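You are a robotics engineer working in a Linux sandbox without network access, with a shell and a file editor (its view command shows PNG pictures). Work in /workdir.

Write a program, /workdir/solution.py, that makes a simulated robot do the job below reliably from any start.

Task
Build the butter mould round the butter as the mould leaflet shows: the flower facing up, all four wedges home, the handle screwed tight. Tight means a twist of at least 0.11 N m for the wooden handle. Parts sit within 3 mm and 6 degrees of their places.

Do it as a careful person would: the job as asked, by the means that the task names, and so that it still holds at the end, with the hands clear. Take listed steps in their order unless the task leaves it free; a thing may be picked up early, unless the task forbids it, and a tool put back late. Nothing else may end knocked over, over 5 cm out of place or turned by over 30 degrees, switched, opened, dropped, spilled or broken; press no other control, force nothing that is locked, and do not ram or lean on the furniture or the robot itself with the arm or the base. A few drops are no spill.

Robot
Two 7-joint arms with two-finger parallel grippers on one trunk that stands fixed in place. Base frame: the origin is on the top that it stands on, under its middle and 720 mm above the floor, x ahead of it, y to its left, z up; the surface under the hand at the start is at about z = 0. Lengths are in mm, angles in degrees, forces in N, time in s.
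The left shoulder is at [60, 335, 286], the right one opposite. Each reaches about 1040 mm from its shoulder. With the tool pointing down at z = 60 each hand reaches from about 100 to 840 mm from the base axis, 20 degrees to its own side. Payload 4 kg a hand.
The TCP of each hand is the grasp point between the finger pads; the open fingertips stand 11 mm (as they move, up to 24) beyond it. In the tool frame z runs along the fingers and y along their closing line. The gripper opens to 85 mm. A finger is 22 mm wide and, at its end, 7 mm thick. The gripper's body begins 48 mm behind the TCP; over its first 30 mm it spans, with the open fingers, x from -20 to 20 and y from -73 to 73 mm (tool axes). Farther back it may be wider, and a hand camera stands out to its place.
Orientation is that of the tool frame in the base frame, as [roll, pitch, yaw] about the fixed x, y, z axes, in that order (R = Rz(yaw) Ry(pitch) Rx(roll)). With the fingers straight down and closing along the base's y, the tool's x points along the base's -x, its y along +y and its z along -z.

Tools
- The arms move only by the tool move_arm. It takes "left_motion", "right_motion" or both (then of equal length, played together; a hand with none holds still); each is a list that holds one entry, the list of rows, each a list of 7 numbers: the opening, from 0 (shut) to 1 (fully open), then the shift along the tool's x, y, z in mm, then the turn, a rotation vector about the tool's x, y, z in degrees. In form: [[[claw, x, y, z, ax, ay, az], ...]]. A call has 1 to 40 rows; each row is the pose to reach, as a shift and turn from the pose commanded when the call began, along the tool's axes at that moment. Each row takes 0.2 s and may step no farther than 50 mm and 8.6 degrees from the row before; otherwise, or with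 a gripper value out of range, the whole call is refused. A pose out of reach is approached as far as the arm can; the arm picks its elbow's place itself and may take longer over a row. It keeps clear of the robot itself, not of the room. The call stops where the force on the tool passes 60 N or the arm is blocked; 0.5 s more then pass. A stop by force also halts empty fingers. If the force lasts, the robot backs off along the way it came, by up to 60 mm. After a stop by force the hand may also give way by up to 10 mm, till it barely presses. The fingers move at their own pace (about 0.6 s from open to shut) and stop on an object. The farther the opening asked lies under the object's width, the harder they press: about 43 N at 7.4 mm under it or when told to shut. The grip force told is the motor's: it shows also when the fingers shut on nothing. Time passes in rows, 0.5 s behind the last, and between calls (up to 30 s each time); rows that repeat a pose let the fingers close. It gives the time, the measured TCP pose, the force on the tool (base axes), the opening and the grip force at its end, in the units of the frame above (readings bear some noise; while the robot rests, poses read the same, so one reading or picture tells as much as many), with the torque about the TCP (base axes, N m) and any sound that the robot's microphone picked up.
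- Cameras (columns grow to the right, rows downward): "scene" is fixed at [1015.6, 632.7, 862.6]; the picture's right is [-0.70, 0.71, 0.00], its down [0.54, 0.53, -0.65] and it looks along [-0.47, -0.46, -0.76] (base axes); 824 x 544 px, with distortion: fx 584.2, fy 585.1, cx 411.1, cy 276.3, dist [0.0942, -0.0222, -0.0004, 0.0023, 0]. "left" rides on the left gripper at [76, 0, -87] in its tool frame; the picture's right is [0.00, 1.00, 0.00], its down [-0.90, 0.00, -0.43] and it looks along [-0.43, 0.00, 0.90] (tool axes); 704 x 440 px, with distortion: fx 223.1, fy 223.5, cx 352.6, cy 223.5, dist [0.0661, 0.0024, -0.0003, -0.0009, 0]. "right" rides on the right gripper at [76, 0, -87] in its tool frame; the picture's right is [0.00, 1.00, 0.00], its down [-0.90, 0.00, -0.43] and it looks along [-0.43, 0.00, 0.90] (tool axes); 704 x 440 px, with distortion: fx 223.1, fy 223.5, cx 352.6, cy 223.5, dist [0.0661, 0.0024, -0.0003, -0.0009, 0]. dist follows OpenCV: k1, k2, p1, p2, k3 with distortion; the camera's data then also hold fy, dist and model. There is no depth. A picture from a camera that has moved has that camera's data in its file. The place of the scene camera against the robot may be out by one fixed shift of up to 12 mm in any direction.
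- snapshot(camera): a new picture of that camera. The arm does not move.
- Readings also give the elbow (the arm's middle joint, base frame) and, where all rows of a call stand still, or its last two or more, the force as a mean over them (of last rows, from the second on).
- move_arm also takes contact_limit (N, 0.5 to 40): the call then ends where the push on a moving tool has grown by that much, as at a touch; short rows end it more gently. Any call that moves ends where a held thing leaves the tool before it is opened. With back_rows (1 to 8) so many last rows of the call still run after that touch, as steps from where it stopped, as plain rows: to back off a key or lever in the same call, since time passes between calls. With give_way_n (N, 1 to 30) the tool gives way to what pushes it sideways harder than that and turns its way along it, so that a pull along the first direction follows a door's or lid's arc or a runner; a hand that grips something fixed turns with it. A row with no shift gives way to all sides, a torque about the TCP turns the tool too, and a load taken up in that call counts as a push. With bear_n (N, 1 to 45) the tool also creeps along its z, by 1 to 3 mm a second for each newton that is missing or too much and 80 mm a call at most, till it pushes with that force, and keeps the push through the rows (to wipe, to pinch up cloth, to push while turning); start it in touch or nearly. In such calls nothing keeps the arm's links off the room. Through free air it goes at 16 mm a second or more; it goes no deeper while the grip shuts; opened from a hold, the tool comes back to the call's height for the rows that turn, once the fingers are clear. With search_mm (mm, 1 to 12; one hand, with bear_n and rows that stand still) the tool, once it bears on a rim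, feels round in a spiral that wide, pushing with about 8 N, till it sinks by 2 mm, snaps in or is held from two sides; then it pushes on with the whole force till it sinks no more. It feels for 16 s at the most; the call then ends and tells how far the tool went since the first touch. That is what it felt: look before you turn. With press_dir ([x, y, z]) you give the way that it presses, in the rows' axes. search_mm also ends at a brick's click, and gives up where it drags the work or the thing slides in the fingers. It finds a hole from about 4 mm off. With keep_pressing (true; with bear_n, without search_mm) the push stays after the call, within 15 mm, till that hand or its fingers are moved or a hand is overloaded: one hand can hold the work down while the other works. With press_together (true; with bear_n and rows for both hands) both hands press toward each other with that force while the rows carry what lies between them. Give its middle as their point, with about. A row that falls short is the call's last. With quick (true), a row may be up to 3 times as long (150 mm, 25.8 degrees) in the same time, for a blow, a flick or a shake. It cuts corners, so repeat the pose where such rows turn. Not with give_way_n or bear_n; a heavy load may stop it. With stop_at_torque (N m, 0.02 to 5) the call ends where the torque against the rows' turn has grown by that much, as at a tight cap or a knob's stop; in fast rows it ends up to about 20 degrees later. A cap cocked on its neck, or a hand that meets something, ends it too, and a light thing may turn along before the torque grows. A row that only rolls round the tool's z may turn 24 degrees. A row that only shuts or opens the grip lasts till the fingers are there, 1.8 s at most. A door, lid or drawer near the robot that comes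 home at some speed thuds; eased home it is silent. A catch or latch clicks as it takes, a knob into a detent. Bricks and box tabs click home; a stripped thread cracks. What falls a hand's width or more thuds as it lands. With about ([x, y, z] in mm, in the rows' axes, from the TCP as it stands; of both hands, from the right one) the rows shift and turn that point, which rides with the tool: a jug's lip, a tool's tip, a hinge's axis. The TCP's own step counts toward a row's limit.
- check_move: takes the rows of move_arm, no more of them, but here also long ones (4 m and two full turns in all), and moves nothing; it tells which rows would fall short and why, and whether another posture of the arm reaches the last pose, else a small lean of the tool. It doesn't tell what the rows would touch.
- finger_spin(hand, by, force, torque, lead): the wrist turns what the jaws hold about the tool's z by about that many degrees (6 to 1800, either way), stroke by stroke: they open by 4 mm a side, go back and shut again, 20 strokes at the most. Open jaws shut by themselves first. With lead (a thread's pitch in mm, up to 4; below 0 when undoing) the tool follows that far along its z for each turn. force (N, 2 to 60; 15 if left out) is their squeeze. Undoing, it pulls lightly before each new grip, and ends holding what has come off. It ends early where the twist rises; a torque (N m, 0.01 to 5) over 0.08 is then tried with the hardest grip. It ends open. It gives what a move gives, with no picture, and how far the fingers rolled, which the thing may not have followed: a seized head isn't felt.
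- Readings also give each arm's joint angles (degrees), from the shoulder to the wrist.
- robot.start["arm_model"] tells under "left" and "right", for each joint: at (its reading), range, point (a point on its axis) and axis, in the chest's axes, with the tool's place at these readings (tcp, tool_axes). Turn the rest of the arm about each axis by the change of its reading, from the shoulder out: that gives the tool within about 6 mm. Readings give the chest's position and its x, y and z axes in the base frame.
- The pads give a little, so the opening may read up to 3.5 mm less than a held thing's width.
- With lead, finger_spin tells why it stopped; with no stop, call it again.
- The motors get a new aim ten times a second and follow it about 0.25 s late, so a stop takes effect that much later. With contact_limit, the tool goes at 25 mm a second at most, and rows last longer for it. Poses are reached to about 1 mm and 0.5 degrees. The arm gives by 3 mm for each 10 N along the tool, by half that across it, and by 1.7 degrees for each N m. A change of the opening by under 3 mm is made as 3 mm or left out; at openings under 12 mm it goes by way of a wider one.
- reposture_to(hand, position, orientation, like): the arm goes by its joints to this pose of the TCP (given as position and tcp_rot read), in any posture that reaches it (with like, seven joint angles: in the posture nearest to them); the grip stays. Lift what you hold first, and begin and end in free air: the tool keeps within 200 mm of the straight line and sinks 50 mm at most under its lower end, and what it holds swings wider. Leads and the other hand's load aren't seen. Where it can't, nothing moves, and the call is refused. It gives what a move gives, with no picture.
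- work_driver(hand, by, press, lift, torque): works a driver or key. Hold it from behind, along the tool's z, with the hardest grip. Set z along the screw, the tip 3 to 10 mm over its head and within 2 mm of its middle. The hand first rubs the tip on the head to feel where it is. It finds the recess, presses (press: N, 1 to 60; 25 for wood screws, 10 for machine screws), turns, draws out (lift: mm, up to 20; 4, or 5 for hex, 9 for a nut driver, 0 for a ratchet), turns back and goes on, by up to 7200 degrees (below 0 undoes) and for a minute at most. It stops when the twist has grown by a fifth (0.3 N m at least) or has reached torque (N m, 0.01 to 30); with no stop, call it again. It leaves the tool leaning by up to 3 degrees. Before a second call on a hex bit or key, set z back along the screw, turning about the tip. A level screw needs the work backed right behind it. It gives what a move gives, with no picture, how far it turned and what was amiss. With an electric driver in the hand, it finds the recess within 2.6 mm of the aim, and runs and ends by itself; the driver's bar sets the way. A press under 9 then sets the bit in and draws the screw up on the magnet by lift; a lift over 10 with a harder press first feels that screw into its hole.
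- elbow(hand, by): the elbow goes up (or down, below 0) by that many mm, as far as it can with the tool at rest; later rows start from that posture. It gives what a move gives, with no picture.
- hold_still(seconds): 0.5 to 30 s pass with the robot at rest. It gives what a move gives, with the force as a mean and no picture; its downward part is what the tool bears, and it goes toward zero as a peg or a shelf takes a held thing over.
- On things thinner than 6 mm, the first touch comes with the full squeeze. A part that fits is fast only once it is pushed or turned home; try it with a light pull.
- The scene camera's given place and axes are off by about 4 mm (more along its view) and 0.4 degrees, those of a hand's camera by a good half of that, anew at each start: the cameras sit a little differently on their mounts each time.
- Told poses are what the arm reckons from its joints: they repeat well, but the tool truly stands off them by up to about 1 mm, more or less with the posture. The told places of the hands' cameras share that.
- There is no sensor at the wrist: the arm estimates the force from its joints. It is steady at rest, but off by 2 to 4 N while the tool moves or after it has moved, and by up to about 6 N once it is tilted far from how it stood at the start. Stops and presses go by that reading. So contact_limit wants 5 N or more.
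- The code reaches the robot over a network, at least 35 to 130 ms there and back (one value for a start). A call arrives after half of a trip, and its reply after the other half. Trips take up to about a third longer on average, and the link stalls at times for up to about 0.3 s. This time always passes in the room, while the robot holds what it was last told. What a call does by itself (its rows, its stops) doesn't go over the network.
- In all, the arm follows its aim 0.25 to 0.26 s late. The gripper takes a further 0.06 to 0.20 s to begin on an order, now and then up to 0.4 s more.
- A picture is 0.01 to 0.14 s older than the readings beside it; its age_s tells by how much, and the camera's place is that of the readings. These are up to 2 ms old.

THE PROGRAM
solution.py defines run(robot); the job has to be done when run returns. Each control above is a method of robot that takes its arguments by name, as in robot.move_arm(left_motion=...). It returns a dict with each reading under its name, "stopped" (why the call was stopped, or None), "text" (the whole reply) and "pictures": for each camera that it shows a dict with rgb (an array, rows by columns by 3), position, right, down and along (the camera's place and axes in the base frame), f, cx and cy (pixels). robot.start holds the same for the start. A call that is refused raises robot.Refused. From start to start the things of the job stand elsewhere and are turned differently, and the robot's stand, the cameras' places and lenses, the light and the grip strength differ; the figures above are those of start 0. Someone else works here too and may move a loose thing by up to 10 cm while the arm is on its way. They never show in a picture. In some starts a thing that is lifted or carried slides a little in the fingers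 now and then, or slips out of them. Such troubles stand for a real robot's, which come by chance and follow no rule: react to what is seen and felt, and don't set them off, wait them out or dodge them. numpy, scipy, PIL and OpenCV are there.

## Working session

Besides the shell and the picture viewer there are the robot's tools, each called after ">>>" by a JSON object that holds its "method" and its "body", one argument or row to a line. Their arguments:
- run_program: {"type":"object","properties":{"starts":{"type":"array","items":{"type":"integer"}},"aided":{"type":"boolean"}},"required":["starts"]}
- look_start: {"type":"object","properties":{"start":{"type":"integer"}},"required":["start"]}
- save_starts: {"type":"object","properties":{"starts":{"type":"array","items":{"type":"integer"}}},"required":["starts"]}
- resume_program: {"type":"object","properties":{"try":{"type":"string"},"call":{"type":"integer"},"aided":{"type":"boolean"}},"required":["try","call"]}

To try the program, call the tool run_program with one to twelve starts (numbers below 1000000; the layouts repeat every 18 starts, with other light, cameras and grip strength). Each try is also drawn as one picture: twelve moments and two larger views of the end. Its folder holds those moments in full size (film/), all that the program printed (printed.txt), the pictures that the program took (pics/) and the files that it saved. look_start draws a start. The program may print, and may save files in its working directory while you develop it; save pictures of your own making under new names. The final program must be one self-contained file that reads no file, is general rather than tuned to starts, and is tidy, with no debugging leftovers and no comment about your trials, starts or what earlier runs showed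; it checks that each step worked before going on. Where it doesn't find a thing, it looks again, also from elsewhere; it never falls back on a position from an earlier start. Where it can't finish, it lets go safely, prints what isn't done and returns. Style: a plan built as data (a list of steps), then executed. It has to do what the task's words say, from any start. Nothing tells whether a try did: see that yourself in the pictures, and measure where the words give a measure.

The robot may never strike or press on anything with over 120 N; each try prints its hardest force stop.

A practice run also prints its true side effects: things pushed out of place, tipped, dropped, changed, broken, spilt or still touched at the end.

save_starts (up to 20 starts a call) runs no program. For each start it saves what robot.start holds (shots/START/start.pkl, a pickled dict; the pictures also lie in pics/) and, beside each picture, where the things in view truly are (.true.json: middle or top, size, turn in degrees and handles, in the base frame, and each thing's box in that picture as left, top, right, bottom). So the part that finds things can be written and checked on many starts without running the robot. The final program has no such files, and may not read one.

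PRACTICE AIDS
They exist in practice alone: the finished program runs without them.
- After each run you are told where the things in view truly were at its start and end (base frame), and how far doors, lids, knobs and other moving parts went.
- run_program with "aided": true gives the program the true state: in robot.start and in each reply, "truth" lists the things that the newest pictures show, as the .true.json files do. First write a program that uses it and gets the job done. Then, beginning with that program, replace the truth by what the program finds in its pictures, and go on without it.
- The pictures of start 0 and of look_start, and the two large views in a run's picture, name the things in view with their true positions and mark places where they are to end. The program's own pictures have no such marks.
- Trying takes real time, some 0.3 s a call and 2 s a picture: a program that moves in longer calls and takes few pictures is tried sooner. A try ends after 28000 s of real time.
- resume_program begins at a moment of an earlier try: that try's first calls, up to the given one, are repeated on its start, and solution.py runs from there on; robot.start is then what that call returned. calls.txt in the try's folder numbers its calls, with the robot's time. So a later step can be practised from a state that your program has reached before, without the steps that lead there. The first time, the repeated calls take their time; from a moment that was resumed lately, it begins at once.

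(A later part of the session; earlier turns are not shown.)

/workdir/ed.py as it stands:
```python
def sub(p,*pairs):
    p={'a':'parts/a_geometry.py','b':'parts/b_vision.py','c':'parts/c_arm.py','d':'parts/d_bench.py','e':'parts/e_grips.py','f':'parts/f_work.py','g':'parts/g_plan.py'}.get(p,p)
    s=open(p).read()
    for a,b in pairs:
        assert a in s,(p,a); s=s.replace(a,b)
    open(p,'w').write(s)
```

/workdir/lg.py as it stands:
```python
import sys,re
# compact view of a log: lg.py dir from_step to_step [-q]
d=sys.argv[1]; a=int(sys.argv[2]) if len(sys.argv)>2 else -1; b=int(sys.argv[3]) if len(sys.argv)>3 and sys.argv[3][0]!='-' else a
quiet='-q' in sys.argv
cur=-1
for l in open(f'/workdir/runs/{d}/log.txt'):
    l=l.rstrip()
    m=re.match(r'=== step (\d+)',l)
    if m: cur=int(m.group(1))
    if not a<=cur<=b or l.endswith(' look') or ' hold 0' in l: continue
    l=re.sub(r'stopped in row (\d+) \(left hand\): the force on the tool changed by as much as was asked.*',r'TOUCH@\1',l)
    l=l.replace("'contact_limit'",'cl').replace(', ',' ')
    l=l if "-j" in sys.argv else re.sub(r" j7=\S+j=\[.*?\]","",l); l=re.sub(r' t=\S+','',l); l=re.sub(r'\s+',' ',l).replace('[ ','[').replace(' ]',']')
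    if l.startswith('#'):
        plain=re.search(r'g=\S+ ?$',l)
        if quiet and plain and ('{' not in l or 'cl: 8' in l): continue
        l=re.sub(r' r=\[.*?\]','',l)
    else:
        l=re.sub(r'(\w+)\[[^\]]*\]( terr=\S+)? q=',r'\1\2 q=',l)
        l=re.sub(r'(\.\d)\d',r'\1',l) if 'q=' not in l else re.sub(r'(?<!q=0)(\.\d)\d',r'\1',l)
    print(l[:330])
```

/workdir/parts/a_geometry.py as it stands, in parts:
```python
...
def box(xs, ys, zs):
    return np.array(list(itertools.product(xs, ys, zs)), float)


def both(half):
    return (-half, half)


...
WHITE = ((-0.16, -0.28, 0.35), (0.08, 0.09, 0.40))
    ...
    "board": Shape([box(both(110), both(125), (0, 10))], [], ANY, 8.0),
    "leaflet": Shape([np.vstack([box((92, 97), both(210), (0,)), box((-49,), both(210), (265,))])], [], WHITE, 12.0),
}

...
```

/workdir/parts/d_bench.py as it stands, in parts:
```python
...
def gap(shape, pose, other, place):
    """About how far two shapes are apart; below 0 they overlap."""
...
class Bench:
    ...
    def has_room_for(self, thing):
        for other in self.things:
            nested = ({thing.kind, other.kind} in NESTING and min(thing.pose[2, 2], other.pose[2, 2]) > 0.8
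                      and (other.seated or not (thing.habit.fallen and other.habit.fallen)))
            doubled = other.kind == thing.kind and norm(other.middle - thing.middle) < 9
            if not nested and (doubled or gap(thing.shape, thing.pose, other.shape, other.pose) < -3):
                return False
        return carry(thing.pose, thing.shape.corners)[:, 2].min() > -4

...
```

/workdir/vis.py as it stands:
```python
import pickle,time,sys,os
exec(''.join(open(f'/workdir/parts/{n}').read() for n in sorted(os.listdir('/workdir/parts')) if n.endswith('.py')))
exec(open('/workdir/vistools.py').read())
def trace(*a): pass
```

```bash
cd /workdir; sed -i 's/^M=dict.*/M=dict(sides=model2([200]))/' t53.py; (timeout 560 python3 t53.py 0 > r.txt 2>&1 &) ; timeout 560 python3 t53.py 1 > s.txt 2>&1; sleep 5; cat r.txt s.txt | sort | cut -c10- | sed 's/sides //' | tr '\n' ';'; cat parts/e_grips.py
```

```text
24 q0.78 dx-4 dy+0.2;25 q0.70 dx-4 dy+0.7;26 q0.82 dx-5 dy-0.9;27 q0.79 dx-3 dy-0.3;28 q0.68 dx-4 dy+0.9;29 q0.75 dx-4 dy-1.9;30 q0.74 dx-4 dy-2.1;31 q0.77 dx-4 dy-1.5;32 q0.60 dx-3 dy+0.1;33 q0.77 dx-3 dy-0.3;36 q0.68 dx-3 dy-0.3;37 q0.58 dx-4 dy+0.4;206 q0.88 dx-2 dy+0.4;210 q0.73 dx-3 dy-0.7;211 q0.62 dx-3 dy-2.4;212 q0.56 dx-3 dy+1.4;216 q0.62 dx-1 dy-0.9;217 q0.64 dx-2 dy+1.0;218 q0.76 dx-3 dy+1.6;219 q0.80 dx-5 dy-0.3;220 q0.84 dx-4 dy-0.3;221 q0.63 dx-4 dy-1.3;222 q0.85 dx-5 dy-0.4;223 q0.81 dx-5 dy-1.7;224 q0.77 dx-5 dy+0.2;225 q0.62 dx-5 dy-0.8;220 q0.82 dx-4 dy-0.2;221 q0.65 dx-3 dy-0.9;225 q0.62 dx-5 dy-0.7;226 q0.61 dx-4 dy+0.2;227 q0.73 dx-4 dy-0.7;228 q0.69 dx-3 dy-0.1;229 q0.82 dx-4 dy-1.3;230 q0.61 dx-2 dy+0.3;

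# ---------------------------------------------------------------- choosing a grip

@dataclass
class Grip:
    """The fingertips' pose on a part, the part's width there, and how much wider the fingers come."""
    tips: np.ndarray
    width: float
    room: float = 14

    @property
    def tool(self):
        return self.tips @ frame(z=-fingertip(self.width))

    @property
    def opening(self):
        return min(self.width + self.room, FULL_OPENING)


# The grips by which upright parts are fitted, and how far they may be shifted along the part.
USUAL_GRIPS = {
    "end": (Grip(downward(0, 0, 39), 16, 26), ()),
    "side": (Grip(downward(0, 0, 35), 16, 26), (20, -20)),
    "plate": (Grip(downward(0, 0, 3), 54, 22), (12, -12, 22, -22)),
    "butter": (Grip(downward(0, 0, 8), 52, 22), ()),
    "wedge": (Grip(downward(0, 0, 52), 16, 16), ()),
    "lid": (Grip(downward(0, 0, 16), 26, 24), ()),
    "handle": (Grip(downward(0, 0, 22), 35.5, 24), ()),
}
SIDE_TOP_GRIP = Grip(downward(0, 0, 56.5), 16)


def across(axes, z, half_x, half_y, half_z):
    """Pairs of a block's faces, each as a pose with its y through them, and the block's half sizes in that pose."""
    pairs = {"x": (frame(z=z, yaw=90), (half_y, half_x, half_z)), "y": (frame(z=z), (half_x, half_y, half_z)),
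             "z": (frame(z=z, roll=90), (half_x, half_z, half_y))}
    return [pairs[axis] for axis in axes]


# The faces by which a part can be held when it lies otherwise.
FACES = {
    "end": across("xyz", 35.5, 28, 8, 35.5),
    "side": across("yz", 32.5, 88, 8, 32.5),
    "plate": across("yz", 8, 50.8, 26.8, 8),
    "butter": across("yz", 19, 49.7, 26, 19),
    "wedge": across("xy", 50, 4.7, 7.7, 19.7) + across("z", 35, 4.7, 7.7, 35),
    "lid": across("yz", 7.3, 50.8, 26.9, 7.3) + [(frame(z=21.5, yaw=yaw), (3, 13, 6)) for yaw in (0, 90)],
    "handle": [(frame(z=34, yaw=yaw), (3, 17.75, 4.5)) for yaw in (0, 12, -12, 24, -24, 36, -36)] + across("z", 26, 6, 6, 26),
}
PAD = box(np.arange(-9.75, 10, 1.5), (0,), np.arange(-1, -29, -1.5))     # points of a pad, 2.25 square mm each


def usual_grips(kind):
    """The usual grip and variants of it for tight places, each with its cost."""
    grip, shifts = USUAL_GRIPS[kind]
    for room, back, shift, flip in itertools.product((grip.room, 9), (0, 3, 6), (0, *shifts), (0, 180)):
        cost = back + abs(shift) / 8 + 2 * (room < grip.room)
        yield cost, Grip(grip.tips @ frame(x=shift, z=-back, yaw=flip), grip.width, room)


@functools.cache
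def other_grips(kind, *ups):
    """Grips, each with its cost, that keep the gripper off the ground with these directions of the part pointing up."""
    shape, ups, grips = SHAPES[kind], unit(np.array(ups)), []
    for (faces, half), angle, flip in itertools.product(FACES[kind], range(0, 360, 4), (0, 180)):
        width, axes = 2 * half[1], (faces @ frame(pitch=angle) @ frame(yaw=flip))[:3, :3]
        if (ups @ axes[:, 2]).max() > -0.54 or (ups @ axes[:, 0]).min() < -0.66:
            continue
        tips = carry(faces, box(*(np.linspace(-h - 10, h + 10, 9) if k != 1 else (0,) for k, h in enumerate(half))))
        gripper = (gripper_shape(round(width)).corners - UP * fingertip(width)) @ axes.T
        for up in ups:
            lack = (shape.corners @ up).min() + 1.5 - (gripper @ up).min() - tips @ up
            tips = tips + np.outer(lack.clip(0) / (axes[:, 2] @ up), axes[:, 2])
        for tip in tips[np.unique((tips / 3).round(), axis=0, return_index=True)[1]]:
            touching = (abs(carry(inv(faces), tip + PAD @ axes.T)[:, ::2]) < half[::2]).all(1)
            if touching.sum() >= 19:
                centre, pose = PAD[touching].mean(0), frame(*tip)
                pose[:3, :3] = axes
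                lever = norm(carry(inv(pose), shape.middle)[::2] - centre[::2])
                cost = ((lever + 25) / np.sqrt(touching.sum()) + norm(centre + UP * 10) / 10
                        + (angle_between(-axes[:, 2], ups[-1]) / 30) ** 2 + 3 * (width > 68))
                grips += [(cost, Grip(pose, width, 20)), (cost + 1, Grip(pose, width, 8))]
    return grips


class GripPlanner:
    """Finds how a thing can be picked up without touching others, and where it has to be put down first."""

    def __init__(self, bench, thing, seat=np.eye(4)):
        self.bench, self.thing, self.seats = bench, thing, (seat, seat @ HALF_TURN)
        self.free_places = functools.cache(lambda posture, turn: list(itertools.islice(
            bench.free_places(thing, resting(thing.shape, *posture) @ frame(yaw=turn)), 120)))

    def is_clear(self, grip, pose, margin, along=(0, 20, 50)):
        """Whether the gripper can come to the thing at this pose, and shut."""
        thing = self.thing
        if strain(pose @ grip.tool @ frame(z=-along[-1] - 20)) == np.inf:
            return False
        for back, opening in ((0, grip.width), *((back, grip.opening) for back in along)):
            gripper, tool = gripper_shape(round(opening)), pose @ grip.tool @ frame(z=-back)
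            _, ys, zs = carry(tool, gripper.corners).T
            if (zs.min() < min(margin, 0.5) or ys.min() < -300 or ys.max() > 820
                    or opening > grip.width and gap(gripper, tool, thing.shape, pose) < 1
                    or self.bench.clearance(gripper, tool, thing) < margin):
                return False
        return True

    def possible(self, options, pose, margin):
        """Those of the grips that can take the thing at this pose, the best first."""
        costs = sorted(((cost + strain(pose @ grip.tool), grip) for cost, grip in options), key=lambda entry: entry[0])
        return (grip for cost, grip in costs[:2500] if cost < np.inf and self.is_clear(grip, pose, margin))

    def carry_to(self, places, pose, margin):
        """Grips that take the thing from its pose to one of the places, which differ only in spot and heading."""
        options = other_grips(self.thing.kind, *(tuple(p[2, :3].round(2)) for p in (pose, places[0]))) if places else ()
        unused = dict(enumerate(places))
        for grip in itertools.islice(self.possible(options, pose, margin), 60 if len(places) > 5 else 600):
            for cost, rank in sorted((strain(place @ grip.tool) + rank / 30, rank) for rank, place in unused.items()):
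                if cost < np.inf and self.is_clear(grip, places[rank], 1.2, (0, 30)):
                    yield grip, unused.pop(rank), False

    def advance(self, pose, margin):
        """A way to take the thing from this pose to its seat, or a quarter turn nearer to upright, best to where it can go on."""
        turns, now = self.thing.habit.postures, Thing(self.thing.kind, pose).posture
        if pose[2, 2] > 0.9:
            for grip in self.possible(usual_grips(self.thing.kind), pose, margin):
                return grip, min(self.seats, key=lambda seat: strain(seat @ grip.tool)), True
        fallback = None
        for posture, turn in itertools.product(turns, (0, 180)):
            if turns[posture] < turns[now]:
                for found in itertools.islice(self.carry_to(self.free_places(posture, turn), pose, margin), 4):
                    if self.advance(found[1], 1.4):
                        return found
                    fallback = fallback or found
        return fallback

    def make_room(self, pose, margin):
        """A way to put the thing, lying as it does, where it can be taken further."""
        places = max((self.free_places(self.thing.posture, turn) for turn in (0, 180)),
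                     key=lambda places: places[0][2, :3] @ pose[2, :3] if places else -1)
        places = list(itertools.islice((place for place in places if self.advance(place, 1.4)), 5))
        return next(self.carry_to(places, pose, margin), None)

    def plan(self, aside):
        """The grip, the pose that the thing is to get, and whether that is its seat; None if there is no grip."""
        for margin, way in itertools.product((1.4, 0.3, -1.5), (self.advance, self.make_room)[aside:]):
            if found := way(self.thing.pose, margin):
                trace("grip", self.thing, margin, self.thing.pose @ found[0].tool, found[0].opening, found[1], found[1] @ found[0].tool)
                return found

    def ways_out(self):
        """Shifts along the ground that bring the thing to where it lies freer, the best first."""
        bench, thing, shifts = self.bench, self.thing, []
        afloat = raised(thing.pose, 2)
        least = min(bench.clearance(thing.shape, afloat, thing), 1) - 1.5
        for way in ring(10, 0, 24):
            for count in range(1, 21):
                pose = frame(*count * way) @ afloat
                if bench.clearance(thing.shape, pose, thing) < least:
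                    break
                if count > 1 and is_within(thing.middle + count * way, HANDY_AREA):
                    shifts.append((bench.crowding(thing, pose) + count / 3, count * way))
        return [shift for _, shift in sorted(shifts, key=lambda entry: entry[0])]

    def drag(self):
        """The poses between which the shut fingers, pressed on the thing's top, can draw it out of a tight spot."""
        bench, thing, gripper = self.bench, self.thing, gripper_shape(0)
        spots = (thing.pose @ FACES[thing.kind][0][0])[:3, 3] + np.vstack([np.zeros(3), ring(12, 0, 8), ring(24, 0, 8)])
        tops = np.min([bench.ground(spots + offset) for offset in ring(3, 0, 4)], 0)
        spots[:, 2] = bench.ground(spots)
        starts = [downward(*spot, heading, lean) @ frame(11 * np.sign(lean), 0, -fingertip(0))
                  for spot in spots[tops > bench.ground(spots, thing) + 4][:5]
                  for heading, lean in itertools.product(range(0, 360, 15), (0, 15, -15, 30, -30, 45))]

        def is_open(tool):
            return strain(tool) < np.inf and bench.clearance(gripper, raised(tool, -2), thing) > 2

        starts = sorted((start for start in starts if is_open(start) and is_open(raised(start, 30))
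                         and gap(gripper, start, thing.shape, thing.pose) > -2), key=strain)
        for shift, start in itertools.product(self.ways_out()[:60], starts[:25]):
            if all(is_open(frame(*share * shift) @ start) for share in np.linspace(1, 0, 9)):
                trace("drag", thing, start, shift)
                return start, frame(*shift) @ start
        raise Setback(f"the {thing.kind} cannot be gripped where it lies", thing)
```

```bash
cd /workdir; python3 - <<'E'
from ed import sub
sub('a',
("""box((-49,), both(210), (265,))])], [], WHITE, 12.0),""","""box((-49,), both(210), (265,))])],
                     [np.array([(92.6, y, 8), (-44.6, y, 257)]) for y in both(200)], WHITE, 12.0),"""))
sub('d',
("""            if not nested and (doubled or gap(thing.shape, thing.pose, other.shape, other.pose) < -3):""",
"""            overlap = 14 if "leaflet" in (thing.kind, other.kind) else 3       # it is a folded card, open at its ends
            if not nested and (doubled or gap(thing.shape, thing.pose, other.shape, other.pose) < -overlap):"""))
E
python3 lg.py 054_start220 4 4 -q | grep -E "drag|suspect|found|grip|inspect|SETB|TOUCH|review: (side|leaf)" | cut -c1-200; grep -n "suspect: side" runs/054_start220/log.txt | sed -E 's/.*(fit#[0-9]+)/\1/' | tr '\n' ' '
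```

```text
 grip: side[549.6 -54.8 10.3 0.0 0.0 -88.4] terr=0.4 1.4 [549.5 -54.9 69.8 -179.9 0.0 -88.4] 42 [463.6 200.1 30.1 -0.0 0.0 -90.0] [463.6 200.1 89.6 179.9 0.0 -90.0]
 inspect: side terr=0.4 q=0.81 l=86 n=276 [549.6 -54.6 10.5 0.1 0.0 -88.4] fit#39
 SETBACK the side has slipped (resume at call 164) cpu 55
 suspect: side terr=0.7 q=0.50 l=55 n=469 [346.4 195.3 39.5 107.9 -3.0 90.6] fit#40
 review: leaflet terr=21.0 q=0.34 l=36 n=156 [259.5 220.7 0. 0. -0. 5.9]
 suspect: side terr=0.5 q=0.83 l=81 n=654 [402.1 197.2 6.5 50.3 0.0 -88.2] fit#41
 found: side terr=0.6 q=0.83 l=81 n=654 [402.1 197.2 6.5 50.3 0.0 -88.2]
 drag: side[402.1 197.2 6.5 50.3 0.0 -88.2] terr=0.6 [371.6 208. 70.9 180. -15. 45.] [0. 40. 0.]
 review: leaflet terr=25.4 q=0.40 l=35 n=187 [256.8 221.4 0. 0. -0. 5.6]
 suspect: side terr=0.4 q=0.85 l=87 n=647 [348.2 195.3 43.3 123.8 -0.0 92.1] fit#42
 found: side terr=0.5 q=0.85 l=87 n=647 [348.2 195.3 43.3 123.8 -0.0 92.1]
 drag: side[348.2 195.3 43.3 123.8 -0.0 92.1] terr=0.5 [369.7 207.9 66.6 180. -15. 45.] [0. 40. 0.]
#211 move 18 {cl: 6} p=[369.9 207.9 64.1] F=[0.3 2.4 1.0] w=0.0 g=17.0 TOUCH@18
 review: leaflet terr=26.8 q=0.35 l=39 n=188 [254.9 225.7 0. 0. -0. 5.5]
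 suspect: side terr=0.8 q=0.88 l=88 n=623 [402.2 197.8 7.3 62.5 0.0 -87.3] fit#43
 found: side terr=0.8 q=0.88 l=88 n=623 [402.2 197.8 7.3 62.5 0.0 -87.3]
 drag: side[402.2 197.8 7.3 62.5 0.0 -87.3] terr=0.8 [374.5 200.6 57.7 -180. 15. -105.] [0. 40. 0.]
#232 move 18 {cl: 6} p=[374.9 200.7 58.3] F=[-0.5 0.8 -0.9] w=0.0 g=16.1 TOUCH@15
 suspect: side terr=0.9 q=0.85 l=78 n=497 [342.1 195.1 31.7 111.8 0. 93.1] fit#44
 found: side terr=0.7 q=0.85 l=78 n=497 [342.1 195.1 31.7 111.8 0. 93.1]
 review: leaflet terr=29.1 q=0.62 l=63 n=82 [248.5 218.6 0. 0. -0. 3.9]
 review: side terr=0.7 q=0.83 l=76 n=661 [342.2 195.1 31.8 112.0 0.0 93.1]
 drag: side[342.2 195.1 31.8 112.0 0.0 93.1] terr=0.8 [369.2 199.8 54.6 180. 15. -45.] [0. 40. 0.]
#252 move 19 {cl: 6} p=[369.7 199.8 54.4] F=[-0.8 2.4 -1.0] w=0.0 g=17.4 TOUCH@16
 suspect: side terr=0.4 q=0.87 l=83 n=511 [340.3 195.2 26.0 106.0 -0.1 93.3] fit#45
 found: side terr=0.5 q=0.87 l=83 n=511 [340.3 195.2 26.0 106.0 -0.1 93.3]
 review: leaflet terr=25.8 q=0.66 l=67 n=81 [245.1 218.6 0. 0. -0. 3.4]
 review: side terr=0.5 q=0.87 l=87 n=727 [340.3 195.3 26.0 105.9 -0.0 93.4]
 drag: side[340.3 195.3 26.0 105.9 -0.0 93.4] terr=0.5 [367.8 199.3 51.7 180. 15. -30.] [0. 40. 0.]
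#272 move 19 {cl: 6} p=[367.7 199.5 51.0] F=[0.0 1.9 0.2] w=0.0 g=16.1 TOUCH@17
 suspect: side terr=37.2 q=0.51 l=47 n=506 [338.3 232.7 19.5 100.3 0.1 93.1] fit#46
 review: leaflet terr=25.4 q=0.38 l=48 n=147 [242.8 218.9 0. 0. -0. 3.2]
 suspect: side terr=37.5 q=0.53 l=53 n=506 [338.4 232.7 19.8 100.6 -0.2 93.0] fit#47
 suspect: side terr=33.4 q=0.40 l=33 n=577 [406.4 203.7 34.0 85.1 -23.2 -85.0] fit#48
 found: side terr=37.5 q=0.55 l=48 n=532 [402.8 236.1 11.6 85.7 0.7 -87.0]
 grip: side[402.8 236.1 11.6 85.7 0.7 -87.0] terr=37.5 -1.5 [367.5 317.9 33.7 -174.8 35.1 96.0] 85.0 [418.3 417.6 98. -12.9 90. 0.] [445.8 443.1 181.7 -180. -54. -77.0]
 inspect: side terr=37.5 q=0.53 l=42 n=286 [402.2 236.0 9.3 82.5 -0.1 -87.0] fit#49
 SETBACK the fingers missed the side (resume at call 313) cpu 1124
 suspect: side terr=18.7 q=0.65 l=63 n=548 [339.5 213.9 8.2 89.9 -0.0 93.2] fit#50
 found: side terr=18.9 q=0.65 l=63 n=548 [339.5 213.9 8.2 89.9 -0.0 93.2]
 review: leaflet terr=26.8 q=0.60 l=76 n=74 [239.1 226.4 0. 0. -0. 3.4]
 review: side terr=18.9 q=0.64 l=59 n=736 [339.5 214. 8.2 89.9 -0.1 93.2]
 drag: side[339.5 214. 8.2 89.9 -0.1 93.2] terr=18.9 [376.3 225.4 42.6 180. 15. -15.] [0. 20. 0.]
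#335 move 18 {cl: 6} p=[376.0 225.5 41.7] F=[1.7 1.0 -1.1] w=0.0 g=17.2 TOUCH@18
 suspect: side terr=18.8 q=0.66 l=62 n=546 [405.7 236.4 8.1 90.0 0.1 -87.5] fit#51
 found: side terr=19.1 q=0.66 l=68 n=546 [340.8 233.6 8.2 90.0 -0.1 92.4]
 review: leaflet terr=23.9 q=0.69 l=78 n=93 [239.2 225.9 0. 0. -0. 3.3]
 review: side terr=19.1 q=0.67 l=70 n=761 [340.9 233.6 8.3 89.9 -0.2 92.4]
 grip: side[340.9 233.6 8.3 89.9 -0.2 92.4] terr=19.0 -1.5 [369.8 318.6 27.2 179.9 35.7 92.4] 73.0 [418.3 417.6 98. -167.0 -90. 0.] [454.1 406.8 181.7 180. -54. 102.9]
 inspect: side terr=19.0 q=0.76 l=84 n=331 [341.3 216.7 8.4 90. -0.1 92.2] fit#52
fit#40 fit#41 fit#42 fit#43 fit#44 fit#45 fit#46 fit#47 fit#48 fit#50 fit#51 
```

```bash
cd /workdir && cat final.sh && cat build.sh && wc -l parts/*.py && ls runs | tail -12
```

```text
#!/bin/bash
cd /workdir; cat parts/[a-z]_*.py | grep -v -E '^\s*trace\(' > solution.py
python3 -m py_compile solution.py && echo final built; python3 -m pyflakes solution.py 2>&1 | head; grep -n -E "trace|open\(|DEV" solution.py | grep -v is_open; wc -l solution.py; awk 'length>130' solution.py | wc -l
#!/bin/bash
# usage: build.sh '{"until":3}'
cd /workdir; echo "${1:-{\}}" > dev.json
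cat parts/[a-z]_*.py dev_tail.py > solution.py; python3 -m py_compile solution.py && echo built
  234 parts/a_geometry.py
  298 parts/b_vision.py
  176 parts/c_arm.py
  359 parts/d_bench.py
  185 parts/e_grips.py
  579 parts/f_work.py
   41 parts/g_plan.py
 1872 total
053_start222
053_start223
053_start224
053_start225
054_start220
054_start221
054_start225
054_start226
054_start227
054_start228
054_start229
054_start230
```

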